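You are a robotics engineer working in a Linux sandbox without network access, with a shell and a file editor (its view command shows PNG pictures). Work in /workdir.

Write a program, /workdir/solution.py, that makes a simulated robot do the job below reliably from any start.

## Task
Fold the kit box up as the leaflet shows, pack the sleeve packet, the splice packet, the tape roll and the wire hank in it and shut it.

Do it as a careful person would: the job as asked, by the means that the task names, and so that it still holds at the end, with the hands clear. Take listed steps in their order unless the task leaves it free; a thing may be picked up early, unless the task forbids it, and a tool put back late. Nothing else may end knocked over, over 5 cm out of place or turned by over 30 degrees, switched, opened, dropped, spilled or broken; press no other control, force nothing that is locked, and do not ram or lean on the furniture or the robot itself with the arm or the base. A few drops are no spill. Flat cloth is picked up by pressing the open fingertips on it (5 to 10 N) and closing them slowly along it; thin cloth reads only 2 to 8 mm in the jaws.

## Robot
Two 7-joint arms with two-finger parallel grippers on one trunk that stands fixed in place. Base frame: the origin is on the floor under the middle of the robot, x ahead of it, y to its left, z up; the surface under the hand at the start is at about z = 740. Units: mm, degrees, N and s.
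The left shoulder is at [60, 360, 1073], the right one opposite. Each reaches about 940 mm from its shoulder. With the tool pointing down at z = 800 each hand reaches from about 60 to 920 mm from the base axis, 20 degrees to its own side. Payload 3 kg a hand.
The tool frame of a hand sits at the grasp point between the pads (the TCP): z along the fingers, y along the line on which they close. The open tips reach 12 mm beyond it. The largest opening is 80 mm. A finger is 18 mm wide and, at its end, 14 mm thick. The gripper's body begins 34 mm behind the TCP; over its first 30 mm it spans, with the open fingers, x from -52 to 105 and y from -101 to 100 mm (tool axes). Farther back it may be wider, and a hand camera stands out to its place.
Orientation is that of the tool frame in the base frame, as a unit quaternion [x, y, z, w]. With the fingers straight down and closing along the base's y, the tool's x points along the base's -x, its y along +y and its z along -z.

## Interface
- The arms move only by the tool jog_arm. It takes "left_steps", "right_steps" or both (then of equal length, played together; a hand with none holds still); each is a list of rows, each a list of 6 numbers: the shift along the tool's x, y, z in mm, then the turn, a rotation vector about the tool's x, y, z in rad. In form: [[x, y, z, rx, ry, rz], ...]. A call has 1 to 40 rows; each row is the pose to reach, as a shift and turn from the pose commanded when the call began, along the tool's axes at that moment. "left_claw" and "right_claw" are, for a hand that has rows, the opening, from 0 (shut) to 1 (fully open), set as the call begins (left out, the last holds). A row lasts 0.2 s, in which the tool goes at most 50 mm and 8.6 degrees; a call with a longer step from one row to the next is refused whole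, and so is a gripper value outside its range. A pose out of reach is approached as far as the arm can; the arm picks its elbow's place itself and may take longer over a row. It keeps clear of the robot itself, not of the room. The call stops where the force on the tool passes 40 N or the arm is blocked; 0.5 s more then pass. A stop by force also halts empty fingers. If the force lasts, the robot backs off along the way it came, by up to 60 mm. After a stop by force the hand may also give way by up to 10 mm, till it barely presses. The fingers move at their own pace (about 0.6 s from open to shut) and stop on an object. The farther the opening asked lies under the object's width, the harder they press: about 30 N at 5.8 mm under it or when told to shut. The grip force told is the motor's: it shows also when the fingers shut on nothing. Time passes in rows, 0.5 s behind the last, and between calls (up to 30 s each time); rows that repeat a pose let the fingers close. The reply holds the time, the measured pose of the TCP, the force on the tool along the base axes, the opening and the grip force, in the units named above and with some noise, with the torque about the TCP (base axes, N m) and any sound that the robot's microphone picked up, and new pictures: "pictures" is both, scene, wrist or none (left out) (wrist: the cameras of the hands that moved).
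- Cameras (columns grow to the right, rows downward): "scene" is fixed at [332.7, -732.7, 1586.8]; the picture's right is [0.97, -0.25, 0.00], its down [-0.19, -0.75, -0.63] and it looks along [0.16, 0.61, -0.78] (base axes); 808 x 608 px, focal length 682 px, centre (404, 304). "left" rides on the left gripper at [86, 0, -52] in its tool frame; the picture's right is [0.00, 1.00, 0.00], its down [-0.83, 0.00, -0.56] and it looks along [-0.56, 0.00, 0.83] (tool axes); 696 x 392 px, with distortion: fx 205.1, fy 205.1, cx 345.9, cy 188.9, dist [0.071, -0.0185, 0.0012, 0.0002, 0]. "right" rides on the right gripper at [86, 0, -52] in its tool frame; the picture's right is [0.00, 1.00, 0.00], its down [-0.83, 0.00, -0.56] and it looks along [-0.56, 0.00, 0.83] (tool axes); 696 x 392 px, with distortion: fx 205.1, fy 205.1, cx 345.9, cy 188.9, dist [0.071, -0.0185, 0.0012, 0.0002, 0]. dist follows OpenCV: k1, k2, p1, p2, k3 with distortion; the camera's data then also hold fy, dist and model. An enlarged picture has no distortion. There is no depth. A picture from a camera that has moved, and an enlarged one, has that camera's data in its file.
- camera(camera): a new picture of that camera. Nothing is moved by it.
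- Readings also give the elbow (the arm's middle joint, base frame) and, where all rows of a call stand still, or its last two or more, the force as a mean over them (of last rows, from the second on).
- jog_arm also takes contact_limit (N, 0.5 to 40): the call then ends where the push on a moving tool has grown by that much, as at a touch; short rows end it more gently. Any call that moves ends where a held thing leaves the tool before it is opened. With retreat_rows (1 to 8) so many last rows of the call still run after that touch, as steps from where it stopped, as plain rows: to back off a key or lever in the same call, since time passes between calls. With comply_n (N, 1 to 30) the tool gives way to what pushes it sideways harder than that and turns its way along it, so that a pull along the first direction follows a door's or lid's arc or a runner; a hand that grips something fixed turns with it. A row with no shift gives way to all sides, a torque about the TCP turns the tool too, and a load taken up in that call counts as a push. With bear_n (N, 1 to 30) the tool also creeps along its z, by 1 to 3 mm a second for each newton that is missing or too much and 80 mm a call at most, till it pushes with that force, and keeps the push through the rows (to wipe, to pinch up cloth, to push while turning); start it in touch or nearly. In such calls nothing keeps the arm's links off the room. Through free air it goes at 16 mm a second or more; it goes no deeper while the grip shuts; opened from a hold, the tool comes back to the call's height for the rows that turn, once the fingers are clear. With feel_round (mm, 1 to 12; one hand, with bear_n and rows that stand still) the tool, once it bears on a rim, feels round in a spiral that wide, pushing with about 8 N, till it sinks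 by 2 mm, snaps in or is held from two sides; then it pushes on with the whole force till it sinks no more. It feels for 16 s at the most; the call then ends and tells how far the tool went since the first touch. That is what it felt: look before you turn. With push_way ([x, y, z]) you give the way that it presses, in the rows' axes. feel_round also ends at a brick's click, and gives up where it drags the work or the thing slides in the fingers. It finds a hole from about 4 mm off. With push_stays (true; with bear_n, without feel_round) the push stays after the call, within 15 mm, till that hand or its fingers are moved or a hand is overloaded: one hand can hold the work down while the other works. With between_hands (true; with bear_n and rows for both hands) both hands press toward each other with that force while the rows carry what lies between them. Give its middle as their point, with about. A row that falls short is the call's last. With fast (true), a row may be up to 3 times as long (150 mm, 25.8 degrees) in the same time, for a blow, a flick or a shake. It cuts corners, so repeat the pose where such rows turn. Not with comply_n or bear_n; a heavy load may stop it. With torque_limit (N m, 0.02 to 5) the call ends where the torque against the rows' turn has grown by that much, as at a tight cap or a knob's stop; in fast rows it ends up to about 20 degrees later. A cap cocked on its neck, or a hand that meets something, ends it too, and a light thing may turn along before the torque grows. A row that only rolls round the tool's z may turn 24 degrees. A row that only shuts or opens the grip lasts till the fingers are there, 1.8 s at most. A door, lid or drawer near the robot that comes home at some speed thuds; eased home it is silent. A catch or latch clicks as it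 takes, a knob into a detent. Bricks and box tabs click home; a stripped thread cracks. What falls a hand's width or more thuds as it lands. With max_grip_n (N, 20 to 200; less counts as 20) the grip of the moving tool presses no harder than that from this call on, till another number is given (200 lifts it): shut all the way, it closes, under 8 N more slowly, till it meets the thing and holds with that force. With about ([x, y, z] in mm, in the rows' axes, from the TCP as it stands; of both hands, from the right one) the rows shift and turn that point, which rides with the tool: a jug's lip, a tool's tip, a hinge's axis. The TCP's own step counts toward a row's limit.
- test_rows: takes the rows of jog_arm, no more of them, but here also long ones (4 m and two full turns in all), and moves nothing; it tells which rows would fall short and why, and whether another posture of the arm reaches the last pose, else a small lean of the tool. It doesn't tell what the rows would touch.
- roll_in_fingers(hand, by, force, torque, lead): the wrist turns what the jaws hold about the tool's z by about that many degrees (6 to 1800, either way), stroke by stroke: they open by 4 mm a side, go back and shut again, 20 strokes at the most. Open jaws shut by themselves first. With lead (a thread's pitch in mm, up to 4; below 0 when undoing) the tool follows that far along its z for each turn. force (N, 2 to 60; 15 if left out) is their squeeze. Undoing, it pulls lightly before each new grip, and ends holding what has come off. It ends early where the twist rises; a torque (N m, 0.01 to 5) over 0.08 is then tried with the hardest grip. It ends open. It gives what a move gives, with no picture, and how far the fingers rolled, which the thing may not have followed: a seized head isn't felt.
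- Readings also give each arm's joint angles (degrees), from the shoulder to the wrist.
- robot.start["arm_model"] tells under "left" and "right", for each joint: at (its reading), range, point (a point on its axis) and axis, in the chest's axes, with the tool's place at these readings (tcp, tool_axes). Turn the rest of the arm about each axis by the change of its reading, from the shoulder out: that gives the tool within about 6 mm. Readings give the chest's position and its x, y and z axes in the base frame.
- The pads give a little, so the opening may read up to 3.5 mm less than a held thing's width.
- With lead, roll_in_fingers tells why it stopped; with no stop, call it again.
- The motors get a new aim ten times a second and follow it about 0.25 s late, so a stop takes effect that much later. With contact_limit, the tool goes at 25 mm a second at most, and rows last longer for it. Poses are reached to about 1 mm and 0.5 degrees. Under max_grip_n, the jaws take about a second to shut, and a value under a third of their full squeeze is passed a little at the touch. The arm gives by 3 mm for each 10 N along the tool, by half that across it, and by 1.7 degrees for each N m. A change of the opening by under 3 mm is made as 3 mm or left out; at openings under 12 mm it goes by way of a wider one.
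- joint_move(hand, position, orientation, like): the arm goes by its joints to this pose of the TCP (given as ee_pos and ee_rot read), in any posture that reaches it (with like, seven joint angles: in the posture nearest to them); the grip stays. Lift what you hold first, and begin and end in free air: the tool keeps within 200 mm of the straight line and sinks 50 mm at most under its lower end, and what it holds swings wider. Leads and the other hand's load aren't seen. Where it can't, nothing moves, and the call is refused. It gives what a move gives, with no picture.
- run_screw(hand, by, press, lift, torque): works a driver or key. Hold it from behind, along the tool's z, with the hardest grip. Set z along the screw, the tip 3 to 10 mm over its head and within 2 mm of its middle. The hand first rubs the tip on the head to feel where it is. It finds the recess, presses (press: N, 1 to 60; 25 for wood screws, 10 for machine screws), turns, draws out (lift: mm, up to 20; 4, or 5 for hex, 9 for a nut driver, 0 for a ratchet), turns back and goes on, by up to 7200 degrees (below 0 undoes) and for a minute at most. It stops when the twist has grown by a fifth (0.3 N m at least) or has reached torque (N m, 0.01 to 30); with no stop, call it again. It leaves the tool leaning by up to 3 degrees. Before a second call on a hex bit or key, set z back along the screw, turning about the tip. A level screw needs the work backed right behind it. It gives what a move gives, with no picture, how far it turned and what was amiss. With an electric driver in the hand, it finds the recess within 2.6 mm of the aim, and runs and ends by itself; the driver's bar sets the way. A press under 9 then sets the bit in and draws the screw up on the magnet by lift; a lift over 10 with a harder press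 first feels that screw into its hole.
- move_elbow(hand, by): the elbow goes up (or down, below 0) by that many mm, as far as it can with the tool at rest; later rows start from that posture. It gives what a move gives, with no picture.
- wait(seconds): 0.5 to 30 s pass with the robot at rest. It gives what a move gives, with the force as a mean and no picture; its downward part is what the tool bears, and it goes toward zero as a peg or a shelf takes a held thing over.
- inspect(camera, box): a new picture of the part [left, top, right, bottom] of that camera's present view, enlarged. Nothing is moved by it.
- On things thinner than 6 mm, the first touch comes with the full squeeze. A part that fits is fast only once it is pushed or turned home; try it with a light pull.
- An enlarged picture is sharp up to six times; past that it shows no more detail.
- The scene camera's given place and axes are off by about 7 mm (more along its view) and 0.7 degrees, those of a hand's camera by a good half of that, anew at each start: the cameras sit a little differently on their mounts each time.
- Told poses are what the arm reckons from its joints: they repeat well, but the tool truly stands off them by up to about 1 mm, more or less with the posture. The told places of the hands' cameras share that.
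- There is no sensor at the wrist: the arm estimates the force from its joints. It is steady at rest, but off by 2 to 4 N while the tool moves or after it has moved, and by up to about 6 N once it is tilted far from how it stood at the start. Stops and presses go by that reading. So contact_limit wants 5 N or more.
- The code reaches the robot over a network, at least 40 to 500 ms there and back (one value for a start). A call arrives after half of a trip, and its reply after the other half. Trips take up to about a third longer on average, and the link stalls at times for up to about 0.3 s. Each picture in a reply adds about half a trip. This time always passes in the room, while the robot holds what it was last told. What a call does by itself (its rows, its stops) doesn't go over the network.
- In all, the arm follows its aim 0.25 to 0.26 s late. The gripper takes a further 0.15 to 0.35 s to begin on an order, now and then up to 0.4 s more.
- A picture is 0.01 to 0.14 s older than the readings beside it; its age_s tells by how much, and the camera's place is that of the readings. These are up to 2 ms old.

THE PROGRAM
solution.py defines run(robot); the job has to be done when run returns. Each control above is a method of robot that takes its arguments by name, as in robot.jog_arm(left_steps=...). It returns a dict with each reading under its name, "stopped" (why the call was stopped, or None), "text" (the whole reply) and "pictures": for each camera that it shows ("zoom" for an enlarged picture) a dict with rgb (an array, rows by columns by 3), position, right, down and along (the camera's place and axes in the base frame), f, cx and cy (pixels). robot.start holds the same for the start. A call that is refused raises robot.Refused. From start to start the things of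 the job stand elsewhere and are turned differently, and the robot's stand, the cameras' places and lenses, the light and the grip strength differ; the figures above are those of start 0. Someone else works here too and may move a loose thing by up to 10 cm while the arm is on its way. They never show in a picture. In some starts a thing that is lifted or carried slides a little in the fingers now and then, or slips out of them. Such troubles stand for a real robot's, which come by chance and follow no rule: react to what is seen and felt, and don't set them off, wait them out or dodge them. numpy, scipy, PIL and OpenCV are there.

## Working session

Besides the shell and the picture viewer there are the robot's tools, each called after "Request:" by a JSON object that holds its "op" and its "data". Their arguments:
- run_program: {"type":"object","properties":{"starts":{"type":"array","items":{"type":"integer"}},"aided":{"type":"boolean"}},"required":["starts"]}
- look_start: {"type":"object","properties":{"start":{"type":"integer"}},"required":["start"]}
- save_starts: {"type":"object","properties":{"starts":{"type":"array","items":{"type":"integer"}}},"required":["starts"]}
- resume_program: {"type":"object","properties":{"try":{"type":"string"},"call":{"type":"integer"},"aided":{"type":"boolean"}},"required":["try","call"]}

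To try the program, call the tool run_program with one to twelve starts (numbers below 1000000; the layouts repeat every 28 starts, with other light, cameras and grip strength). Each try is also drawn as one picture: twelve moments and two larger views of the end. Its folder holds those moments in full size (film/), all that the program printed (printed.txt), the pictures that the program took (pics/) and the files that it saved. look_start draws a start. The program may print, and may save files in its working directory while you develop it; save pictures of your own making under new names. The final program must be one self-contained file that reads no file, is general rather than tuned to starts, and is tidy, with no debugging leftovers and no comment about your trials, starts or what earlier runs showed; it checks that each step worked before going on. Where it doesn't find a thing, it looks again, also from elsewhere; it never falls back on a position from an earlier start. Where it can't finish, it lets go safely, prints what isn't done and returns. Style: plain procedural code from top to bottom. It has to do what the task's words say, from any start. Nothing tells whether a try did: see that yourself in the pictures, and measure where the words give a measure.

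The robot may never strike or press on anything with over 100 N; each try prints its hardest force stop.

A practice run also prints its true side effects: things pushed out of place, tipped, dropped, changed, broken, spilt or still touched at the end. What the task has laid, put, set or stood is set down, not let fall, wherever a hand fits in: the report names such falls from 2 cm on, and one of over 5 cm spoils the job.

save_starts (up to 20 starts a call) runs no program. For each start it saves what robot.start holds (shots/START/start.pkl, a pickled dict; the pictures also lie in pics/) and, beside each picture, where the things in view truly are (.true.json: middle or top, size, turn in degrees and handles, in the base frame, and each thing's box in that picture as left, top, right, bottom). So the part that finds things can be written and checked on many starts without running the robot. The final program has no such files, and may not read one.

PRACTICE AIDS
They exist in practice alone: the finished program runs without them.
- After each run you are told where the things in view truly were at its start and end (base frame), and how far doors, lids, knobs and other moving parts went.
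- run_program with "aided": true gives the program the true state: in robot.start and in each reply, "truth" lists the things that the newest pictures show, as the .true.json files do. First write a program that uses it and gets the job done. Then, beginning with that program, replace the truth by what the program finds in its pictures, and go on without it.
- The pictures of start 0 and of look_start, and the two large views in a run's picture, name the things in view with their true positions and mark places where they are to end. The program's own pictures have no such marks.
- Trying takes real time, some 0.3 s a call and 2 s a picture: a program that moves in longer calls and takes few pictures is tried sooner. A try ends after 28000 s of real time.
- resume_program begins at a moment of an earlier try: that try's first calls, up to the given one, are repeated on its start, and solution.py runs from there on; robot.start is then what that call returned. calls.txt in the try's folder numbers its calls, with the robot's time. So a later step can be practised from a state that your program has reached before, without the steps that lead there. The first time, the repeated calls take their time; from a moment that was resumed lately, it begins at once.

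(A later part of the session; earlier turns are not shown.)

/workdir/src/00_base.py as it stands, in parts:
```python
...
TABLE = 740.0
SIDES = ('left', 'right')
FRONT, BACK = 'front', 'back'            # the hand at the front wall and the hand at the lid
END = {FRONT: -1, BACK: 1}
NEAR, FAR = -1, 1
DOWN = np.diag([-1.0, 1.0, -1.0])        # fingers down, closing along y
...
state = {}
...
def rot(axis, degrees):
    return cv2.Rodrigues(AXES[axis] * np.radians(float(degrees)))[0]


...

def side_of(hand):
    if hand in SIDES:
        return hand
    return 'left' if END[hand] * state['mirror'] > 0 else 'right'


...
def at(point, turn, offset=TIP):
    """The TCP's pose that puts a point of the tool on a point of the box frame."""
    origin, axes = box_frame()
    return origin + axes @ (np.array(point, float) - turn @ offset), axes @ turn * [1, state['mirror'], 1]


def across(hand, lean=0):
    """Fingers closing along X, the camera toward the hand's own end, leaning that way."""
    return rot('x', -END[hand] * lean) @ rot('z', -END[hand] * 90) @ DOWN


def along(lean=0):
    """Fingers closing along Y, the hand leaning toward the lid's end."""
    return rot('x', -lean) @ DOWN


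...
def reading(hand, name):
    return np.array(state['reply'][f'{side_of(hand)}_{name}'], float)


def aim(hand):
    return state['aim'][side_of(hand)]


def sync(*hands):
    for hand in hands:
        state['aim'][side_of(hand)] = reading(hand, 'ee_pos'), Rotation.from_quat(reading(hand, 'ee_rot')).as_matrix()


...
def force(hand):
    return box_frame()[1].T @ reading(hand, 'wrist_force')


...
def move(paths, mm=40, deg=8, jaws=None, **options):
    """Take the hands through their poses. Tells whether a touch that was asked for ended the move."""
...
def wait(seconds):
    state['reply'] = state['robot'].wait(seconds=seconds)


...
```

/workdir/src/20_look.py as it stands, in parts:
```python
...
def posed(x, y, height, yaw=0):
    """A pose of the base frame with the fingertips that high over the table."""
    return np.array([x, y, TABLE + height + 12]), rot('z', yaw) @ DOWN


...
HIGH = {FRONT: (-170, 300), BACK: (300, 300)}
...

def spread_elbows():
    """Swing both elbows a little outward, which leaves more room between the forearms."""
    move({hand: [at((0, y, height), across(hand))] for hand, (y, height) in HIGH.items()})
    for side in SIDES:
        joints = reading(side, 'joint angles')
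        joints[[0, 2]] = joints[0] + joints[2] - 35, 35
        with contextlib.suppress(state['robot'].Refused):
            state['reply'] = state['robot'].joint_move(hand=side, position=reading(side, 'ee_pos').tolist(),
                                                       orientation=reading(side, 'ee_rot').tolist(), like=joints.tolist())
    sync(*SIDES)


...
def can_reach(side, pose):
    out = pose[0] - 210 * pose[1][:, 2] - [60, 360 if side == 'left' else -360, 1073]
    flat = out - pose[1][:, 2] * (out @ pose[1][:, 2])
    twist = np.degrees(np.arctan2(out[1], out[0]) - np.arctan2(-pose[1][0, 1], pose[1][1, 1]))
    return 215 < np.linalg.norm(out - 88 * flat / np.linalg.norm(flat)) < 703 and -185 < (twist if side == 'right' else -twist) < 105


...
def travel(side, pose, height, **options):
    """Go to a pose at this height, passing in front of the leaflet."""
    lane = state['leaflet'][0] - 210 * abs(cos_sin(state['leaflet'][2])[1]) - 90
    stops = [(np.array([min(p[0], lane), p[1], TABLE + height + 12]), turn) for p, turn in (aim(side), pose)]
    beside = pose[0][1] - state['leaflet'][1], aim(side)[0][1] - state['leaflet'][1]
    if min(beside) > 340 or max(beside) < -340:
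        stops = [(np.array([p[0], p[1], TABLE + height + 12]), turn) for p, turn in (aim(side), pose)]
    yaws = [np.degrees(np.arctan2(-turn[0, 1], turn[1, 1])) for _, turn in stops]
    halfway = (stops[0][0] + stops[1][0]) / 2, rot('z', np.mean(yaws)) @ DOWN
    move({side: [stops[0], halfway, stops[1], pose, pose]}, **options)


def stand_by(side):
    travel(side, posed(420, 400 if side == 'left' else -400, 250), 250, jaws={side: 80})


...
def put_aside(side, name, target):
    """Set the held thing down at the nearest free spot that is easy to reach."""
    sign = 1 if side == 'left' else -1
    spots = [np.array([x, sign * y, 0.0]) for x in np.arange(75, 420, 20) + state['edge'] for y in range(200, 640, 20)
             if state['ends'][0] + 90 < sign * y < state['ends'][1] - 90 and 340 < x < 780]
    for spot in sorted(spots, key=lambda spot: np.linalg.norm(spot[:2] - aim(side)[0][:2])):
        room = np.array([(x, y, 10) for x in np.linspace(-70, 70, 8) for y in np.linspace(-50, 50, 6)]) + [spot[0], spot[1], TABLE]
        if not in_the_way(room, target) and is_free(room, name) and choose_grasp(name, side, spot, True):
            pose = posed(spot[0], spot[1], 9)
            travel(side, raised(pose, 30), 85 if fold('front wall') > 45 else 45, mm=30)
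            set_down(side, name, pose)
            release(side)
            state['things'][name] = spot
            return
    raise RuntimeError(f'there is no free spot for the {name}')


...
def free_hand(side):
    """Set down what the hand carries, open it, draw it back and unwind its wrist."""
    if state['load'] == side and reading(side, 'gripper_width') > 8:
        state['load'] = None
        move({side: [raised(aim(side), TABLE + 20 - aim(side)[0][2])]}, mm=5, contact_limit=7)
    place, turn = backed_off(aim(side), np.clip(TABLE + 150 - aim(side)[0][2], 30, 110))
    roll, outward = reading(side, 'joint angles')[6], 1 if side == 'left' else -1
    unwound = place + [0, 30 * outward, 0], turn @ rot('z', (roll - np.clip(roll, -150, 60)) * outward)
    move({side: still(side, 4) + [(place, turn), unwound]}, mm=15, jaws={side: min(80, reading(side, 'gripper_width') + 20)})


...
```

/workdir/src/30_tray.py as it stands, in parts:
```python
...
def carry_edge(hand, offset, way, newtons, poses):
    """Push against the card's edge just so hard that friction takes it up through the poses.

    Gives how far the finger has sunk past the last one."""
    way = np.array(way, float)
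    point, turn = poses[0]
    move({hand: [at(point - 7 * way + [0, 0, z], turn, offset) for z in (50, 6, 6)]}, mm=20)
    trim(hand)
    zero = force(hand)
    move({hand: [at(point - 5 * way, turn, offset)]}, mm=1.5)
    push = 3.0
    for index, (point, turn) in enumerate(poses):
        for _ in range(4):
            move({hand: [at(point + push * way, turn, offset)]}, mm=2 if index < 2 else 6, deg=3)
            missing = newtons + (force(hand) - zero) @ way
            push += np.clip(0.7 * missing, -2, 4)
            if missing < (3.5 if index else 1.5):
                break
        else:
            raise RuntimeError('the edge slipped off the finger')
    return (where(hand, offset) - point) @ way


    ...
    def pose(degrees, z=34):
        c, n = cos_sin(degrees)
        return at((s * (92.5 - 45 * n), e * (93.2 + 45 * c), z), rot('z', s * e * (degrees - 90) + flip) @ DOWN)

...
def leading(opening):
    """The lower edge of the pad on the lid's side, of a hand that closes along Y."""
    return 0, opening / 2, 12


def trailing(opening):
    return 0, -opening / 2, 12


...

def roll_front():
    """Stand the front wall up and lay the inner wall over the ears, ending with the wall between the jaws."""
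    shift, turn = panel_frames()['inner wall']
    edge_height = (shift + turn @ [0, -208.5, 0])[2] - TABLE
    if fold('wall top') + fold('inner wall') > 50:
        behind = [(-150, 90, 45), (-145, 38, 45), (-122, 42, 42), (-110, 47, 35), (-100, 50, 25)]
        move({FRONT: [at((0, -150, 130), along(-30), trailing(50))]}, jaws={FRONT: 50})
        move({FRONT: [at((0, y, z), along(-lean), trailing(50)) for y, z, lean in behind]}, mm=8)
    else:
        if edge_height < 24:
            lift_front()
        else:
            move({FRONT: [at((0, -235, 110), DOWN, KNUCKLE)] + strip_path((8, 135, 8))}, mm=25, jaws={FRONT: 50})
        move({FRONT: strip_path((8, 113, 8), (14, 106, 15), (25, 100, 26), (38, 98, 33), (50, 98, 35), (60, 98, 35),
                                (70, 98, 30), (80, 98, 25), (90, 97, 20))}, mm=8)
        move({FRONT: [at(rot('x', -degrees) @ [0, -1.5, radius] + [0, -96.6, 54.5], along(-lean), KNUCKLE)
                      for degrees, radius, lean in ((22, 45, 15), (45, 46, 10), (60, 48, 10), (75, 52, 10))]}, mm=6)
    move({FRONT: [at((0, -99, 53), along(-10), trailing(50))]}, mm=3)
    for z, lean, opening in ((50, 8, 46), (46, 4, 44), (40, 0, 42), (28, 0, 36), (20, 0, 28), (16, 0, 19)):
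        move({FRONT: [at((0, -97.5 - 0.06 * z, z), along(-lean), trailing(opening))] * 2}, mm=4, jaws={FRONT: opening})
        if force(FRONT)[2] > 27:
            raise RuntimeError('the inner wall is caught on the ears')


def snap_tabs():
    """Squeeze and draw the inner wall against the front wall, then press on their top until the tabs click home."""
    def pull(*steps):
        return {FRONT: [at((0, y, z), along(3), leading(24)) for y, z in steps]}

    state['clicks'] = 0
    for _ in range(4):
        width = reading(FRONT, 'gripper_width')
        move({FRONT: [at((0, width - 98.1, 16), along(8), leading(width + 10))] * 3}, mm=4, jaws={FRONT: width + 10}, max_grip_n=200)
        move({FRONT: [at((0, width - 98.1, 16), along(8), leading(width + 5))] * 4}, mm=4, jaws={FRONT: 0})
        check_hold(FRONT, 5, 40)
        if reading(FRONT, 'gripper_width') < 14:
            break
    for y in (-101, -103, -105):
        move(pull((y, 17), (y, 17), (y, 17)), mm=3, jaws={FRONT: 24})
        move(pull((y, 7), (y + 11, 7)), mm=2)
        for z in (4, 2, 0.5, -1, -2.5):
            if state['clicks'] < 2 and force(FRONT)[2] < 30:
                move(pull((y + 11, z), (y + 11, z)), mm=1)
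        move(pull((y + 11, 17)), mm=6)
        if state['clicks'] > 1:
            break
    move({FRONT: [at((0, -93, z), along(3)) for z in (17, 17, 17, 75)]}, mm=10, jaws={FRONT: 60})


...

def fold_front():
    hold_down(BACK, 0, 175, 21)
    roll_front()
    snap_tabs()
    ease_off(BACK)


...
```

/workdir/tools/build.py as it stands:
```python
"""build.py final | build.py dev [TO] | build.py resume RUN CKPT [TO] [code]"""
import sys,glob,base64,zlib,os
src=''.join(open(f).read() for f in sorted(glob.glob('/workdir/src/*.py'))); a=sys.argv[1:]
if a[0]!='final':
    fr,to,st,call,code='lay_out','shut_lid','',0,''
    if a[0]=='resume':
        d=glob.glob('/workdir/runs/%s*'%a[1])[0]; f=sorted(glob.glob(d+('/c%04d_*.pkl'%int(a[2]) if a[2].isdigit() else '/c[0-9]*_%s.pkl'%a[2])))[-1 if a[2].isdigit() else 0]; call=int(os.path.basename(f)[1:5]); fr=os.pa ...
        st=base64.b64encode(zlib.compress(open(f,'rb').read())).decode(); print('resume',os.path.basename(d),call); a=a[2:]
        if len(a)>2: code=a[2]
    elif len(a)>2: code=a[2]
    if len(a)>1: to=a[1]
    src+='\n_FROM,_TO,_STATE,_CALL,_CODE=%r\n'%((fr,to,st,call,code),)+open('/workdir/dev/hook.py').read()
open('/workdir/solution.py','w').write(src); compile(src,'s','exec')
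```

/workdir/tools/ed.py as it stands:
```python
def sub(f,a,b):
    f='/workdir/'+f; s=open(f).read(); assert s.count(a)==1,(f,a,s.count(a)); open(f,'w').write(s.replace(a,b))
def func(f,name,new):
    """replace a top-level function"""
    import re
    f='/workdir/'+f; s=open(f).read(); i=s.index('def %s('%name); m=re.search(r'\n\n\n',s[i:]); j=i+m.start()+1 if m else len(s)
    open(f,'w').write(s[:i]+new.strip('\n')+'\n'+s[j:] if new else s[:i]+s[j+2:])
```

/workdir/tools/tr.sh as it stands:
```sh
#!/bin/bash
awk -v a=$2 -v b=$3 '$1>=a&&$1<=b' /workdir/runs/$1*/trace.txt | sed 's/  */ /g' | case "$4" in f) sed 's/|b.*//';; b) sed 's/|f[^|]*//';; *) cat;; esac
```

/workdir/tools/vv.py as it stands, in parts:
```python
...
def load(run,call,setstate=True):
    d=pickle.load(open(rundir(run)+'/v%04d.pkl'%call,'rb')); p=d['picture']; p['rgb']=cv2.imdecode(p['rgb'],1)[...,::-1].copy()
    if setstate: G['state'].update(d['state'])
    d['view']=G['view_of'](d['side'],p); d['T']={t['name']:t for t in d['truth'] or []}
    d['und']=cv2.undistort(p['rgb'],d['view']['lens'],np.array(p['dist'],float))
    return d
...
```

```bash
cd /workdir && tools/tr.sh 059 250 260 f; tools/tr.sh 059 283 290 f; awk '$1>=406&&$1<=470' runs/059*/joints.txt | sed 's/.*\] \[\(.*\)\] \[\(.*\)\]$/\1 | \2/' | uniq -w 12 | paste -sd';' ; python - <<'E'
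import pickle,glob
s=pickle.load(open(glob.glob('/workdir/shots/12/start.pkl')[0],'rb'))
for side in ('left','right'): print([j['range'] for j in s['arm_model'][side]['joints']] if 'joints' in s['arm_model'][side] else s['arm_model'][side])
E
ls runs/059*/v04[6-8]*; python tools/vv.py o 059/484 059/485
```

```text
250 456 press d[1 1 -0] |f [-0.2 -129.6 150.1] F[0 -1 1] w79.9 
251 459 lift_front d[1 1 -0] |f [0.3 -255.9 70.3] F[-1 0 0] w50.4 
252 460 carry_edge d[1 1 -0] |f [0.2 -255.5 6.7] F[-1 0 0] w50.4 
253 462 carry_edge d[1 1 -0] |f [-0.5 -253.9 0.2] F[-1 1 0] w50.4 
254 464 carry_edge d[1 1 -0] |f [-0.5 -247.0 0.2] F[-3 -5 2] w49.6 
255 464 carry_edge F=2 d[2 1 -0] |f [0.4 -246.7 4.0] F[-2 -4 -1] w49.7 
256 466 carry_edge F=5 T=4 I=3 d[2 1 -0] |f [0.3 -244.3 9.8] F[0 -5 3] w49.6 
257 467 carry_edge F=8 T=9 I=8 d[2 1 -0] |f [0.3 -238.2 17.8] F[-2 -7 3] w49.4 
258 471 lift_front F=3 T=0 I=-2 d[2 1 -0] |f [-0.6 -186.6 75.7] F[-2 3 1] w50.4 
259 474 lift_front d[2 1 -0] |f [-0.1 -250.8 10.0] F[-2 -1 1] w50.4 
260 479 roll_front d[2 1 -0] |f [-0.1 -135.1 83.5] F[-2 1 3] w50.4 
283 521 carry_edge d[1 1 -0] |f [0.1 -253.8 0.5] F[-1 1 0] w50.0 
284 522 carry_edge d[1 1 -0] |f [-0.0 -246.9 0.6] F[-1 -7 1] w49.4 
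285 523 carry_edge F=5 T=2 d[1 1 -0] |f [-0.2 -246.8 4.7] F[-3 -1 2] w49.8 
286 524 carry_edge F=8 T=4 I=1 d[1 1 -0] |f [-0.1 -243.8 9.8] F[-5 -2 1] w49.6 
287 526 carry_edge F=12 T=8 I=5 d[1 1 -0] |f [-0.1 -237.4 18.6] F[-3 -2 3] w49.6 
288 530 lift_front F=45 T=11 I=8 B=4 d[1 1 -0] tilt4 |f [0.4 -187.1 75.9] F[-1 -2 3] w49.8 
289 532 lift_front F=18 T=3 I=1 B=-0 d[1 1 -0] |f [0.3 -251.4 10.7] F[-2 1 2] w50.0 
290 538 roll_front F=84 T=8 I=5 d[1 1 -0] |f [-0.1 -135.4 83.6] F[-1 -2 0] w49.8 
15 6 15 139 -3 34 -58 | 166 -309 1378;-14 -28 8 157 4 51 -9 | -11 -331 1390;11 6 19 139 -4 35 -57 | 166 -312 1378;-16 -28 9 158 6 50 -11 | -10 -326 1390;-15 -6 13 170 -7 26 -21 | 108 -354 1396;-18 6 10 168 -20 16 -7 | 170 -382 1380;-14 13 2 166 -32 11 1 | 207 -394 1363;-19 5 10 169 -20 16 -8 | 165 -381 1381;75 21 -62 165 77 19 -62 | 170 -235 1354;67 28 -52 162 89 22 -71 | 196 -208 1328;109 22 -99 170 60 26 -48 | 102 -231 1370;118 46 -125 155 42 63 -39 | 28 -155 1325;104 22 -72 137 33 40 -84 | 103 -204 1357;120 45 -127 155 40 62 -38 | 22 -164 1331;113 19 -104 171 55 23 -44 | 101 -252 1378;49 12 -40 167 62 8 -52 | 182 -300 1370;40 20 -28 161 83 10 -69 | 221 -276 1345;49 10 -41 168 58 8 -48 | 179 -306 1372;108 52 -62 118 62 53 10 | 44 -78 1238;104 58 -55 115 68 49 7 | 58 -60 1203;109 51 -63 118 61 53 10 | 43 -81 1242;129 38 -134 156 32 58 -31 | 11 -205 1356;142 -16 -114 138 -25 37 -42 | 202 -373 1367;42 -41 -49 156 -35 59 21 | -21 -517 1348;74 -15 -104 159 -40 22 3 | 110 -477 1374;101 -22 -133 155 -59 19 17 | 151 -515 1345;107 -28 -141 152 -70 18 25 | 170 -538 1323;100 -21 -132 155 -57 18 16 | 150 -513 1347;164 -96 -90 104 -96 91 87 | 385 -369 1038;164 -98 -90 103 -98 91 86 | 384 -368 1030;164 -99 -94 102 -100 88 86 | 382 -368 1016;158 -82 -92 109 -83 86 60 | 382 -398 1113;71 -81 -67 151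 -66 93 44 | 32 -675 1154;127 -80 -88 132 -81 85 -12 | 313 -558 1133
{'at': [-4.19, -8.2, 1.0, 133.45, 0.13, 54.79, -3.34], 'range': [[-164.0, 164.0], [-99.0, 99.0], [-164.0, 164.0], [6.0, 174.0], [-164.0, 164.0], [-33.0, 179.0], [-209.0, 119.0]], 'point': [[60.0, 360.0, 0.0], [60.0, 360.0, 0.0], [15.0, 356.7, 312.8], [96.6, 361.2, 324.5], [457.2, 381.8, 170.3], [457.2, 381.8, 170.3], [545.0, 386.9, 63.2]], 'axis': [[0.0, 0.0, -1.0], [-0.0731, 0.9973, 0.0], [0.1423, 0.0104, -0.9898], [-0.0558, 0.9984, 0.0025], [-0.8153, -0.047, 0.5772], [-0.0571, 0.9984, 0.0006], [0.0008, -0.0006, 1.0]], 'slides': [False, False, False, False, False, False, False], 'tcp': [544.9, 386.9, -36.8], 'tool_axes': [[-1.0, 0.0012, 0.0008], [0.0012, 1.0, 0.0006], [-0.0008, 0.0006, -1.0]]}
{'at': [12.27, -9.73, 5.41, 130.15, 1.15, 59.55, 17.21], 'range': [[-164.0, 164.0], [-99.0, 99.0], [-164.0, 164.0], [6.0, 174.0], [-164.0, 164.0], [-33.0, 179.0], [-209.0, 119.0]], 'point': [[60.0, -360.0, 0.0], [60.0, -360.0, 0.0], [7.8, -371.3, 311.5], [85.3, -346.5, 325.3], [441.2, -235.7, 201.8], [441.2, -235.7, 201.8], [525.3, -209.8, 94.8]], 'axis': [[0.0, 0.0, 1.0], [-0.2125, 0.9772, 0.0], [-0.1651, -0.0359, 0.9856], [-0.3024, 0.9531, -0.0159], [0.824, 0.253, -0.5069], [-0.2927, 0.9562, 0.0014], [-0.0006, 0.0012, -1.0]], 'slides': [False, False, False, False, False, False, False], 'tcp': [525.2, -209.7, -5.2], 'tool_axes': [[-1.0, 0.0032, 0.0006], [0.0032, 1.0, 0.0012], [-0.0006, 0.0012, -1.0]]}
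runs/059_start12/v0469.pkl
runs/059_start12/v0470.pkl
runs/059_start12/v0474.pkl
runs/059_start12/v0484.pkl
runs/059_start12/v0485.pkl
```

View /workdir/view/s.png

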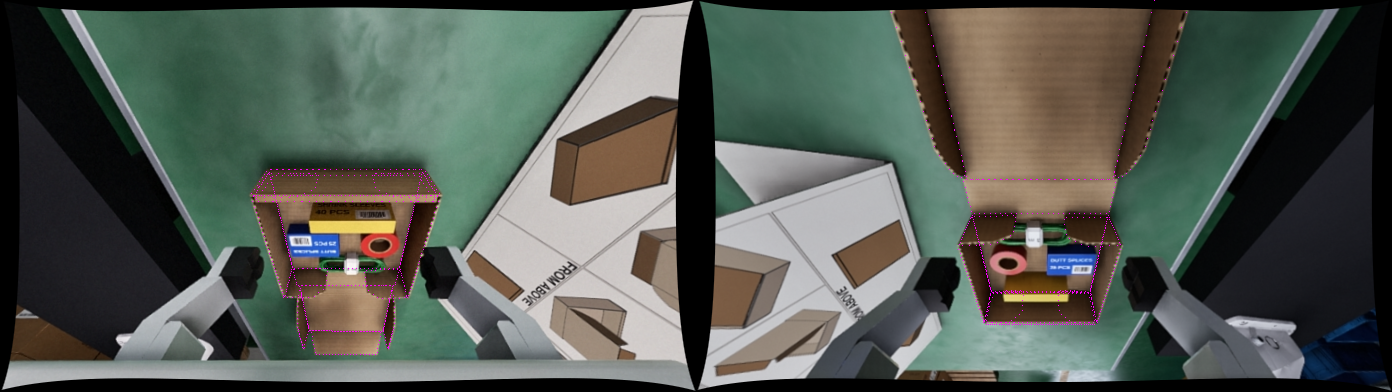

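```bash
cd /workdir && PYTHONPATH=tools python - <<'E'
from ed import *
func('src/20_look.py','spread_elbows','''
def spread_elbow(side):
    """Bring an arm into a plain posture with its elbow a little outward, clear of the other arm."""
    (x, y, _), turn = aim(side)
    inward = np.degrees(np.arctan2(360 - OUTWARD[side] * y, x - 60))
    if abs(reading(side, 'joint angles')[2] - 30) > 8:
        with contextlib.suppress(state['robot'].Refused):
            state['reply'] = state['robot'].joint_move(
                hand=side, position=reading(side, 'ee_pos').tolist(), orientation=reading(side, 'ee_rot').tolist(),
                like=[float(inward - 35), 0, 35, 135, 0, 50, float(inward + OUTWARD[side] * yaw_of(turn))])
            sync(side)


def spread_elbows():
    move({hand: [at((0, y, height), across(hand))] for hand, (y, height) in HIGH.items()})
    for side in SIDES:
        spread_elbow(side)
''')
sub('src/00_base.py',"SIDES = ('left', 'right')\n","SIDES = ('left', 'right')\nOUTWARD = {'left': 1, 'right': -1}\n")
sub('src/00_base.py',"def side_of(hand):","""def yaw_of(turn):
    return np.degrees(np.arctan2(-turn[0, 1], turn[1, 1]))


def side_of(hand):""")
sub('src/20_look.py',"[60, 360 if side == 'left' else -360, 1073]","[60, 360 * OUTWARD[side], 1073]")
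sub('src/20_look.py',"""    twist = np.degrees(np.arctan2(out[1], out[0]) - np.arctan2(-pose[1][0, 1], pose[1][1, 1]))
""","""    twist = OUTWARD[side] * (yaw_of(pose[1]) - np.degrees(np.arctan2(out[1], out[0])))
""")
sub('src/20_look.py',"-185 < (twist if side == 'right' else -twist) < 105","-185 < twist < 105")
sub('src/20_look.py',"""    yaws = [np.degrees(np.arctan2(-turn[0, 1], turn[1, 1])) for _, turn in stops]
    halfway = (stops[0][0] + stops[1][0]) / 2, rot('z', np.mean(yaws)) @ DOWN""","""    halfway = (stops[0][0] + stops[1][0]) / 2, rot('z', np.mean([yaw_of(turn) for _, turn in stops])) @ DOWN""")
sub('src/20_look.py',"""    travel(side, posed(420, 400 if side == 'left' else -400, 250), 250, jaws={side: 80})
""","""    travel(side, posed(420, 400 * OUTWARD[side], 250), 250, jaws={side: 80})
    spread_elbow(side)
""")
sub('src/20_look.py',"    sign = 1 if side == 'left' else -1\n","    sign = OUTWARD[side]\n")
sub('src/20_look.py',"reading(side, 'joint angles')[6], 1 if side == 'left' else -1","reading(side, 'joint angles')[6], OUTWARD[side]")
E
python tools/build.py dev
```

```text
(no output)
```

Request:
{"op": "run_program", "data": {"starts": [31,33,41], "aided": true}}

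```text
start 31: the program ran to its end; ended at 1148 s after 501 calls; force stops 0; side effects: none; picture: runs/060_start31/film.png
truly, at the start (base frame, mm): kit box middle [616.0, -90.0, 741.0], turned 37.0 degrees; sleeve packet middle [592.0, -416.0, 750.0], turned -115.0 degrees; kit box inside top [615.0, -89.0, 743.0], turned 37.0 degrees; splice packet middle [831.0, -449.0, 750.0], turned 72.0 degrees; tape roll middle [788.0, 247.0, 749.0], turned 158.0 degrees; wire hank middle [468.0, 340.0, 750.0], turned -121.0 degrees; kit box left front ear middle [594.0, -259.0, 741.0], turned to -0.0 degrees (shut 90.0, open 0.0); kit box left side middle [521.0, -161.0, 741.0], turned to -0.0 degrees (shut 90.0, open 0.0); kit box right lid wing middle [556.0, 171.0, 741.0], turned to 0.0 degrees (shut 90.0, open 0.0); kit box right back ear middle [637.0, 79.0, 741.0], turned to 0.0 degrees (shut 90.0, open 0.0); kit box left back ear middle [448.0, -62.0, 741.0], turned to 0.0 degrees (shut 90.0, open 0.0); kit box lid middle [472.0, 104.0, 741.0], turned to 0.0 degrees (shut 90.0, open 0.0); kit box front wall middle [689.0, -189.0, 741.0], turned to -0.0 degrees (shut 90.0, open 0.0); kit box wall top middle [707.0, -213.0, 741.0], turned to 0.0 degrees (shut 90.0, open 0.0); kit box back wall middle [542.0, 9.0, 741.0], turned to 0.0 degrees (shut 90.0, open 0.0); kit box inner wall middle [725.0, -237.0, 741.0], turned to 0.0 degrees (shut 90.0, open 0.0)
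truly, at the end (base frame, mm): kit box wall top middle [559.0, -170.0, 795.0], turned to 81.5 degrees (shut 90.0, open 0.0); kit box front wall middle [559.0, -173.0, 768.0], turned to 89.5 degrees (shut 90.0, open 0.0); kit box inner wall middle [559.0, -166.0, 769.0], turned to 97.7 degrees (shut 90.0, open 0.0); kit box lid flap middle [559.0, -162.0, 770.0], turned to 86.9 degrees (shut 90.0, open 0.0); kit box back wall middle [556.0, 21.0, 768.0], turned to 87.7 degrees (shut 90.0, open 0.0); kit box lid middle [558.0, -69.0, 794.0], turned to 92.9 degrees (shut 90.0, open 0.0); kit box right lid wing middle [645.0, -71.0, 773.0], turned to 90.1 degrees (shut 90.0, open 0.0); kit box left lid wing middle [470.0, -74.0, 773.0], turned to 88.2 degrees (shut 90.0, open 0.0); kit box right side middle [650.0, -75.0, 768.0], turned to 89.4 degrees (shut 90.0, open 0.0); kit box left side middle [466.0, -78.0, 768.0], turned to 89.4 degrees (shut 90.0, open 0.0); leaflet middle [954.0, -149.0, 873.0], turned -84.0 degrees
truly, parts that move: kit box left front ear turns from 90 (shut) to 0 (open) degrees: -0 at the start, -11.4 to 152.5 on the way, 89.6 at the end; kit box left side turns from 90 (shut) to 0 (open) degrees: -0 at the start, -0 to 141.5 on the way, 89.4 at the end; kit box right lid wing turns from 90 (shut) to 0 (open) degrees: 0 at the start, -0.2 to 154.3 on the way, 90.1 at the end; kit box right back ear turns from 90 (shut) to 0 (open) degrees: 0 at the start, -4.8 to 148.5 on the way, 89.7 at the end; kit box left back ear turns from 90 (shut) to 0 (open) degrees: 0 at the start, -11.6 to 150.6 on the way, 89.7 at the end; kit box lid turns from 90 (shut) to 0 (open) degrees: 0 at the start, -3.8 to 92.9 on the way, 92.9 at the end; kit box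 front wall turns from 90 (shut) to 0 (open) degrees: -0 at the start, -0.5 to 92.3 on the way, 89.5 at the end; kit box wall top turns from 90 (shut) to 0 (open) degrees: 0 at the start, -0.1 to 96.8 on the way, 81.5 at the end
The kit box is folded, packed and shut.

start 33: the program ran to its end; ended at 654 s after 341 calls; force stops 3, the hardest at 55 N; side effects: none; picture: runs/060_start33/film.png
truly, at the start (base frame, mm): kit box middle [563.0, -153.0, 741.0], turned 3.0 degrees; sleeve packet middle [869.0, -411.0, 750.0], turned -21.0 degrees; kit box inside top [563.0, -151.0, 743.0], turned 3.0 degrees; splice packet middle [721.0, -552.0, 750.0], turned 56.0 degrees; tape roll middle [724.0, 360.0, 749.0], turned -77.0 degrees; wire hank middle [831.0, 208.0, 750.0], turned -71.0 degrees; kit box lid middle [549.0, 88.0, 741.0], turned to 0.0 degrees (shut 90.0, open 0.0); kit box lid flap middle [543.0, 201.0, 741.0], turned to 0.0 degrees (shut 90.0, open 0.0); kit box left lid wing middle [441.0, 85.0, 741.0], turned to 0.0 degrees (shut 90.0, open 0.0); kit box right lid wing middle [657.0, 97.0, 741.0], turned to 0.0 degrees (shut 90.0, open 0.0); kit box back wall middle [556.0, -30.0, 741.0], turned to -0.0 degrees (shut 90.0, open 0.0); kit box left back ear middle [438.0, -37.0, 741.0], turned to 0.0 degrees (shut 90.0, open 0.0); kit box right back ear middle [674.0, -24.0, 741.0], turned to 0.0 degrees (shut 90.0, open 0.0); kit box left front ear middle [452.0, -282.0, 741.0], turned to -0.0 degrees (shut 90.0, open 0.0); kit box left side middle [445.0, -160.0, 741.0], turned to 0.0 degrees (shut 90.0, open 0.0); kit box front wall middle [570.0, -276.0, 741.0], turned to -0.0 degrees (shut 90.0, open 0.0)
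truly, at the end (base frame, mm): kit box middle [563.0, -61.0, 741.0], turned 0.0 degrees; sleeve packet middle [869.0, -411.0, 750.0], turned -21.0 degrees; kit box inside top [563.0, -59.0, 743.0], turned 0.0 degrees; splice packet middle [721.0, -552.0, 750.0], turned 56.0 degrees; tape roll middle [724.0, 360.0, 749.0], turned -77.0 degrees; wire hank middle [831.0, 208.0, 750.0], turned -71.0 degrees; kit box inner wall middle [564.0, -166.0, 798.0], turned to 69.9 degrees (shut 90.0, open 0.0); kit box wall top middle [564.0, -191.0, 787.0], turned to 41.0 degrees (shut 90.0, open 0.0); kit box lid flap middle [560.0, 283.0, 762.0], turned to 58.4 degrees (shut 90.0, open 0.0); kit box front wall middle [564.0, -174.0, 762.0], turned to 51.5 degrees (shut 90.0, open 0.0); kit box left lid wing middle [462.0, 183.0, 760.0], turned to 56.2 degrees (shut 90.0, open 0.0); kit box left front ear middle [499.0, -156.0, 771.0], turned to 88.4 degrees (shut 90.0, open 0.0); kit box right front ear middle [630.0, -155.0, 772.0], turned to 87.5 degrees (shut 90.0, open 0.0); kit box right lid wing middle [660.0, 184.0, 760.0], turned to 56.2 degrees (shut 90.0, open 0.0); kit box lid middle [561.0, 180.0, 743.0], turned to -2.0 degrees (shut 90.0, open 0.0); kit box right back ear middle [629.0, 34.0, 772.0], turned to 86.7 degrees (shut 90.0, open 0.0)
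truly, parts that move: kit box lid turns from 90 (shut) to 0 (open) degrees: 0 at the start, -3.1 to 11.4 on the way, -2 at the end; kit box lid flap turns from 90 (shut) to 0 (open) degrees: 0 at the start, -17.5 to 100.6 on the way, 58.4 at the end; kit box left lid wing turns from 90 (shut) to 0 (open) degrees: 0 at the start, 0 to 101.6 on the way, 56.2 at the end; kit box right lid wing turns from 90 (shut) to 0 (open) degrees: 0 at the start, -0.2 to 101.2 on the way, 56.2 at the end; kit box back wall turns from 90 (shut) to 0 (open) degrees: -0 at the start, -0.5 to 8.6 on the way, 1.9 at the end; kit box left back ear turns from 90 (shut) to 0 (open) degrees: 0 at the start, -11.9 to 151.1 on the way, 88.6 at the end; kit box right back ear turns from 90 (shut) to 0 (open) degrees: 0 at the start, -4.1 to 148.1 on the way, 86.7 at the end; kit box left front ear turns from 90 (shut) to 0 (open) degrees: -0 at the start, -11.7 to 150 on the way, 88.4 at the end
Stopped, as the wings and the flap do not stay folded. Not done: folding the back wall, the wings and the flap, packing the things, shutting the lid.

start 41: the program ran to its end; ended at 1069 s after 523 calls; force stops 0; side effects: none; picture: runs/060_start41/film.png
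truly, at the start (base frame, mm): kit box middle [399.0, 79.0, 741.0], turned -27.0 degrees; sleeve packet middle [368.0, -346.0, 750.0], turned -99.0 degrees; kit box inside top [400.0, 80.0, 743.0], turned -27.0 degrees; splice packet middle [507.0, -308.0, 750.0], turned -86.0 degrees; tape roll middle [333.0, 365.0, 749.0], turned -73.0 degrees; wire hank middle [392.0, 541.0, 750.0], turned -33.0 degrees; kit box lid middle [509.0, 293.0, 741.0], turned to 0.0 degrees (shut 90.0, open 0.0); kit box back wall middle [455.0, 188.0, 741.0], turned to -0.0 degrees (shut 90.0, open 0.0); kit box left lid wing middle [415.0, 346.0, 741.0], turned to 0.0 degrees (shut 90.0, open 0.0); kit box left back ear middle [350.0, 242.0, 741.0], turned to 0.0 degrees (shut 90.0, open 0.0); kit box right lid wing middle [607.0, 247.0, 741.0], turned to 0.0 degrees (shut 90.0, open 0.0); kit box right back ear middle [560.0, 134.0, 741.0], turned to 0.0 degrees (shut 90.0, open 0.0); kit box lid flap middle [561.0, 394.0, 741.0], turned to 0.0 degrees (shut 90.0, open 0.0); leaflet middle [769.0, 56.0, 873.0], turned -77.0 degrees; kit box left side middle [294.0, 133.0, 741.0], turned to 0.0 degrees (shut 90.0, open 0.0); kit box right side middle [504.0, 25.0, 741.0], turned to 0.0 degrees (shut 90.0, open 0.0)
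truly, at the end (base frame, mm): kit box middle [484.0, -77.0, 741.0], turned 1.0 degrees; kit box wall top middle [486.0, -170.0, 795.0], turned to 76.0 degrees (shut 90.0, open 0.0); kit box inner wall middle [486.0, -166.0, 770.0], turned to 103.0 degrees (shut 90.0, open 0.0); kit box front wall middle [486.0, -173.0, 768.0], turned to 89.7 degrees (shut 90.0, open 0.0); kit box back wall middle [482.0, 21.0, 768.0], turned to 87.7 degrees (shut 90.0, open 0.0); kit box lid middle [484.0, -70.0, 792.0], turned to 94.1 degrees (shut 90.0, open 0.0); kit box right lid wing middle [572.0, -71.0, 771.0], turned to 88.4 degrees (shut 90.0, open 0.0); kit box left lid wing middle [397.0, -74.0, 771.0], turned to 88.9 degrees (shut 90.0, open 0.0); kit box right side middle [576.0, -75.0, 768.0], turned to 90.0 degrees (shut 90.0, open 0.0); kit box left side middle [393.0, -78.0, 768.0], turned to 90.6 degrees (shut 90.0, open 0.0); leaflet middle [774.0, 50.0, 873.0], turned -78.0 degrees; parts bin middle [825.0, -425.0, 777.0], turned -88.0 degrees
truly, parts that move: kit box lid turns from 90 (shut) to 0 (open) degrees: 0 at the start, -1.6 to 94.1 on the way, 94.1 at the end; kit box back wall turns from 90 (shut) to 0 (open) degrees: -0 at the start, -1 to 87.7 on the way, 87.7 at the end; kit box left lid wing turns from 90 (shut) to 0 (open) degrees: 0 at the start, 0 to 153.4 on the way, 88.9 at the end; kit box left back ear turns from 90 (shut) to 0 (open) degrees: 0 at the start, -11.6 to 152.2 on the way, 89.5 at the end; kit box right lid wing turns from 90 (shut) to 0 (open) degrees: 0 at the start, -0.4 to 152.5 on the way, 88.4 at the end; kit box right back ear turns from 90 (shut) to 0 (open) degrees: 0 at the start, -5 to 147.1 on the way, 89.5 at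 the end; kit box lid flap turns from 90 (shut) to 0 (open) degrees: 0 at the start, -15.1 to 100.4 on the way, 85.7 at the end; kit box left side turns from 90 (shut) to 0 (open) degrees: 0 at the start, 0 to 141.5 on the way, 90.6 at the end
The kit box is folded, packed and shut.
```

```bash
cd /workdir; python tools/sm.py 060
```

```text
060_start31 [613 -100 37] edge 400.0 ends [-665 765] leaf [855 -165 4] d[3 10 0]; pick sled[3 10 0]; put_ sled[3 10 0]; pick wird[3 8 1]; put_ wird[3 8 1]; carr ; cal [561.3, -82.4, 0.3]; #56; l:Ls=7 Rs=1; l:Ls=15 Rs=7; ls:Ls=48; ls:Rs=46; bs:Rs=82 Rf=-1; bs:Ls=84; #175; te:Rf=87; te:Lf=90; te:Rb=87; te:Lb=89; #240; lf:F=14 T=8; rf:Ls=90 Rs=87 Rf=90 F=90 T=97 I=62; <269 SOUND heard: click, click>; st:Ls=89 T=81 I=98; gt:w9.6 Rs=89 I=99; #279; rb:; tw:Rw=57; tw:L=-4 Lw=57 Fl=-10; ff:Fl=58; bw:Rw=91; bw:Lw=89; #371; pick tap; pack tap; pick spl; pack spl; pick sle; pack sle; pick wir; pack wir; #444; pl:I=98 B=26; cl:B=50 L=45; t:Rb=90 B=88 L=93 Fl=87; #501 DONE t1147
060_start33 [564 -152 3] edge 405.0 ends [-715 520] leaf [775 -100 -8]; carr ; cal [557.2, -79.6, 0.1]; #26; l:Ls=7 Rs=1; l:Ls=13 Rs=6; ls:Ls=47; ls:Rs=46; bs:Rs=81 Rf=-1 Rb=-1; bs:Ls=84; #145; te:Rf=87; te:Lf=88; te:Rb=87 F=-1; te:Lb=89; #212; lf:F=15 T=6; <233 STOP row 4 (right hand): the held thing left the tool; t>; <235 STOP row 3 (right hand): the held thing left the tool; t>; rf:Rs=87 Lf=90 Rf=90 F=89 T=59 I=108; <249 SOUND heard: click, click>; st:T=79 I=100; gt:w9.4 Ls=89 I=101; #259; rb:T=75 I=105; tw:T=74 I=107 Rw=56; tw:T=72 I=109 L=-3 Lw=56 Fl=-6; ff:Ls=84 Rs=83 Lf=87 Rf=86 F=52 T=45 I=68 Fl=58; (314 look back w:5 lid:-2 wing+1:59 wing-1:67 flap:22 n221 1.6% d[3 14 0]); <316 STOP row 4 (right hand): passed its limit at 55 N (the r>; 
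  !!316 grip_tray ('a move was stopped: stopped in row 4 (right hand): the force on the tool passed its limit at 55 N (the readings are from after Ls=90 Rs=90 Lf=94 Rf=94 F=56 T=40 I=80 B=1 d[5 13 1] |f [4.1 -89.2 56.3
  ; (322 look back w:4 lid:-1 wing+1:59 wing-1:66 flap:22 n214 1.5% d[4 14 1]); <324 STOP row 4 (right hand): passed its limit at 54 N (the r>; 
  !!324 grip_tray ('a move was stopped: stopped in row 4 (right hand): the force on the tool passed its limit at 54 N (the readings are from after Ls=90 Rs=89 Lf=93 Rf=96 F=54 T=41 I=80 d[6 12 1] |f [2.9 -92.6 56.5] F[
  ; (330 look back w:3 lid:0 wing+1:59 wing-1:65 flap:26 n221 1.3% d[3 13 1]); <332 STOP row 4 (right hand): passed its limit at 48 N (the r>; 
  !!332 grip_tray ('a move was stopped: stopped in row 4 (right hand): the force on the tool passed its limit at 48 N (the readings are from after Ls=90 Rs=90 Lf=92 Rf=95 F=53 T=40 I=81 d[4 12 1] |f [1.2 -92.3 56.7] F[
  ; (338 look back w:3 lid:1 wing+1:58 wing-1:66 flap:26 n228 1.4% d[3 13 -0]); 
  !!338 shape_lid ('the wings and the flap do not stay folded') d[3 13 -0] |f [0.6 -176.8 300.5] F[2 1 -1] w79.8 |b [-0.1 291.7 300.3] F[0 0 -2] w80.0
  
060_start41 [400 81 -27] edge 260.0 ends [-520 550] leaf [675 35 13]; pick spl; put_ spl; pick sle; put_ sle; carr ; cal [465.5, -80.5, -0.3]; #68; l:Ls=7 Rs=1; l:Ls=12 Rs=6; ls:Ls=44; ls:Rs=46; bs:Rs=82 Rf=-1; bs:Ls=84; #183; te:Rf=87; te:Lf=89; te:Rb=86 F=-1; te:Lb=90; #247; lf:F=20 T=1 I=1; <268 STOP row 4 (right hand): the held thing left the tool; t>; rf:Ls=87 Lf=92 Rf=92 F=90 T=66 I=97; <275 SOUND heard: click, click>; st:Lf=90 Rf=90 T=80 I=100; gt:w9.4 Rs=89 I=101; #285; rb:T=78 I=103; tw:Rw=57; tw:T=76 I=104 Lw=56 Fl=-4; ff:T=74 Fl=58; bw:Rw=89; bw:Lw=90; #377; pick tap; <387 SHORT left row 7 (row 7: joint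 4 at its end (1 is at the shoulder)>; put_ tap; pack tap; pick tap; pack tap; pick spl; pack spl; pick sle; pack sle; pick wir; pack wir; #465; pl:; (484 look back w:19 lid:3 flap:60 n387 3.8%); cl:T=76 I=103 B=50 L=45; (500 look back w:65 lid:28 flap:77 n234 3.5% d[-0 -6 0]); t:Ls=91 Rs=90 Rb=90 B=88 L=94 Fl=86; (520 look back w:90 lid:90 flap:90 n304 2.8% d[-0 -4 -0]); #523 DONE t1069
```

```bash
cd /workdir && tools/tr.sh 060_start33 236 252 f; PYTHONPATH=tools python - <<'E'
from ed import *
sub('src/30_tray.py','''    for z, lean, opening in ((50, 8, 46), (46, 4, 44), (40, 0, 42), (28, 0, 36), (20, 0, 28), (16, 0, 19)):
        move({FRONT: [at((0, -97.5 - 0.06 * z, z), along(-lean), trailing(opening))] * 2}, mm=4, jaws={FRONT: opening})
        if force(FRONT)[2] > 27:
            raise RuntimeError('the inner wall is caught on the ears')
''','''    for z, lean, opening in ((50, 8, 46), (46, 4, 43), (40, 0, 43), (28, 0, 37), (18, 0, 33)):
        move({FRONT: [at((0, -97.5 - 0.06 * z, z), along(-lean), trailing(opening))] * 2}, mm=4, jaws={FRONT: opening})
        if force(FRONT)[2] > 27:
            raise RuntimeError('the inner wall is caught on the ears')
    # Unless the wall's top is creased flat, it would spring up and draw the tabs out again.
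    press_wall_top(-100, along(6), trailing(33))
    wait(6)
    move({FRONT: [at((0, -99, 17), DOWN, trailing(33))]}, mm=4)
    for opening in (26, 19):
        move({FRONT: [at((0, -98.5, 16), DOWN, trailing(opening))] * 2}, mm=4, jaws={FRONT: opening})
''')
sub('src/30_tray.py','''def roll_front():''','''def press_wall_top(y, turn, offset):
    """With the front wall between the open jaws, press on its top with the palm, until it clicks or firmly."""
    for z in (6, 3, 1, -0.5, -2, -3.5):
        if state['clicks'] < 2 and force(FRONT)[2] < 28:
            move({FRONT: [at((0, y, z), turn, offset)] * 2}, mm=1.5)


def roll_front():''')
sub('src/30_tray.py','''        for z in (4, 2, 0.5, -1, -2.5):
            if state['clicks'] < 2 and force(FRONT)[2] < 30:
                move(pull((y + 11, z), (y + 11, z)), mm=1)
''','''        press_wall_top(y + 11, along(3), leading(24))
''')
sub('src/30_tray.py',"""    state['clicks'] = 0
    for _ in range(4):""","""    for _ in range(4):""")
sub('src/30_tray.py',"""def fold_front():
""","""def fold_front():
    state['clicks'] = 0
""")
E
python tools/build.py resume 060_start33 lock_front shape_lid
```

```text
236 431 roll_front F=89 d[-0 1 -0] |f [0.7 -88.7 17.4] F[0 -1 4] w18.6 
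237 432 snap_tabs T=57 I=109 d[-0 -0 -0] |f [-0.2 -93.0 18.0] F[0 4 -2] w29.0 
238 433 snap_tabs F=90 T=58 I=121 d[1 1 -0] |f [0.7 -94.2 18.4] F[-1 -6 2] w10.3 
239 436 snap_tabs d[1 -4 -0] |f [-0.0 -106.6 17.7] F[2 14 0] w26.2 
240 439 snap_tabs T=66 I=112 d[1 -4 -0] |f [1.3 -103.9 12.7] F[-3 -6 13] w24.6 
241 440 snap_tabs T=69 I=109 d[1 -4 -0] |f [1.5 -103.5 12.4] F[-3 -7 20] w24.6 
242 442 snap_tabs d[1 -4 -0] |f [1.6 -103.4 12.3] F[-5 -8 25] w24.6 
243 443 snap_tabs d[1 -4 -0] |f [1.6 -103.2 12.4] F[-8 -7 27] w24.6 
244 444 snap_tabs d[1 -4 -0] |f [1.7 -103.1 12.5] F[-10 -8 32] w24.4 
245 445 snap_tabs T=65 I=110 d[1 -4 -0] |f [-0.2 -102.1 17.0] F[0 1 -1] w24.6 
246 447 snap_tabs I=114 L=1 d[-0 -5 -0] |f [-0.2 -107.9 17.7] F[0 14 -2] w26.7 
247 450 snap_tabs T=71 I=108 L=0 d[1 -5 -0] |f [1.3 -105.5 12.2] F[-3 -4 11] w24.6 
248 451 snap_tabs T=77 I=102 d[1 -5 -0] |f [1.7 -104.7 11.5] F[-5 -3 15] w24.4 
249 453 snap_tabs T=79 I=100 d[1 -5 -0] |f [1.9 -104.4 11.2] F[-7 -4 20] w24.4 
250 454 snap_tabs d[1 -5 -0] |f [0.3 -104.4 17.4] F[1 0 0] w24.4 
251 456 snap_tabs d[1 -5 -0] |f [-0.3 -93.4 74.9] F[1 1 0] w60.5 
252 458 ease_off d[-0 -2 -0] |f [-0.0 -93.1 74.6] F[1 1 0] w60.5 
resume 060_start33 212
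```

Request:
{"op": "resume_program", "data": {"try": "060_start33", "call": 212, "aided": true}}

```text
start 33: the program ran to its end; ended at 755 s after 183 calls; force stops 2, the hardest at 40 N; side effects: none; picture: runs/061_start33/film.png
truly, at the start (base frame, mm): kit box middle [563.0, -153.0, 741.0], turned 3.0 degrees; sleeve packet middle [869.0, -411.0, 750.0], turned -21.0 degrees; kit box inside top [563.0, -151.0, 743.0], turned 3.0 degrees; splice packet middle [721.0, -552.0, 750.0], turned 56.0 degrees; tape roll middle [724.0, 360.0, 749.0], turned -77.0 degrees; wire hank middle [831.0, 208.0, 750.0], turned -71.0 degrees; kit box lid middle [549.0, 88.0, 741.0], turned to 0.0 degrees (shut 90.0, open 0.0); kit box lid flap middle [543.0, 201.0, 741.0], turned to 0.0 degrees (shut 90.0, open 0.0); kit box left lid wing middle [441.0, 85.0, 741.0], turned to 0.0 degrees (shut 90.0, open 0.0); kit box right lid wing middle [657.0, 97.0, 741.0], turned to 0.0 degrees (shut 90.0, open 0.0); kit box back wall middle [556.0, -30.0, 741.0], turned to -0.0 degrees (shut 90.0, open 0.0); kit box left back ear middle [438.0, -37.0, 741.0], turned to 0.0 degrees (shut 90.0, open 0.0); kit box right back ear middle [674.0, -24.0, 741.0], turned to 0.0 degrees (shut 90.0, open 0.0); kit box left front ear middle [452.0, -282.0, 741.0], turned to -0.0 degrees (shut 90.0, open 0.0); kit box left side middle [445.0, -160.0, 741.0], turned to 0.0 degrees (shut 90.0, open 0.0); kit box front wall middle [570.0, -276.0, 741.0], turned to -0.0 degrees (shut 90.0, open 0.0)
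truly, at the end (base frame, mm): kit box middle [562.0, -79.0, 741.0], turned 0.0 degrees; sleeve packet middle [869.0, -411.0, 750.0], turned -21.0 degrees; kit box inside top [562.0, -77.0, 743.0], turned 0.0 degrees; splice packet middle [721.0, -552.0, 750.0], turned 56.0 degrees; tape roll middle [724.0, 360.0, 749.0], turned -77.0 degrees; wire hank middle [831.0, 208.0, 750.0], turned -71.0 degrees; kit box wall top middle [562.0, -172.0, 795.0], turned to 77.7 degrees (shut 90.0, open 0.0); kit box front wall middle [562.0, -176.0, 768.0], turned to 89.6 degrees (shut 90.0, open 0.0); kit box inner wall middle [562.0, -168.0, 770.0], turned to 101.3 degrees (shut 90.0, open 0.0); kit box right front ear middle [625.0, -172.0, 769.0], turned to 89.6 degrees (shut 90.0, open 0.0); kit box left front ear middle [499.0, -172.0, 769.0], turned to 89.6 degrees (shut 90.0, open 0.0); kit box lid middle [561.0, 163.0, 742.0], turned to -1.1 degrees (shut 90.0, open 0.0); kit box left lid wing middle [474.0, 166.0, 763.0], turned to 89.8 degrees (shut 90.0, open 0.0); kit box right lid wing middle [647.0, 167.0, 763.0], turned to 92.0 degrees (shut 90.0, open 0.0); kit box back wall middle [561.0, 45.0, 742.0], turned to 0.9 degrees (shut 90.0, open 0.0); kit box left back ear middle [499.0, 15.0, 769.0], turned to 88.6 degrees (shut 90.0, open 0.0)
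truly, parts that move: kit box lid turns from 90 (shut) to 0 (open) degrees: 0 at the start, -2.6 to 11.9 on the way, -1.1 at the end; kit box lid flap turns from 90 (shut) to 0 (open) degrees: 0 at the start, -15.5 to 100.5 on the way, 58.3 at the end; kit box left lid wing turns from 90 (shut) to 0 (open) degrees: 0 at the start, 0 to 153.7 on the way, 89.8 at the end; kit box right lid wing turns from 90 (shut) to 0 (open) degrees: 0 at the start, 0 to 154.9 on the way, 92 at the end; kit box back wall turns from 90 (shut) to 0 (open) degrees: -0 at the start, -0.9 to 27.4 on the way, 0.9 at the end; kit box left back ear turns from 90 (shut) to 0 (open) degrees: 0 at the start, -11.9 to 151.1 on the way, 88.6 at the end; kit box right back ear turns from 90 (shut) to 0 (open) degrees: 0 at the start, -4.1 to 148.1 on the way, 86.7 at the end; kit box left front ear turns from 90 (shut) to 0 (open) degrees: -0 at the start, -11.7 to 150 on the way, 89.6 at the end
```

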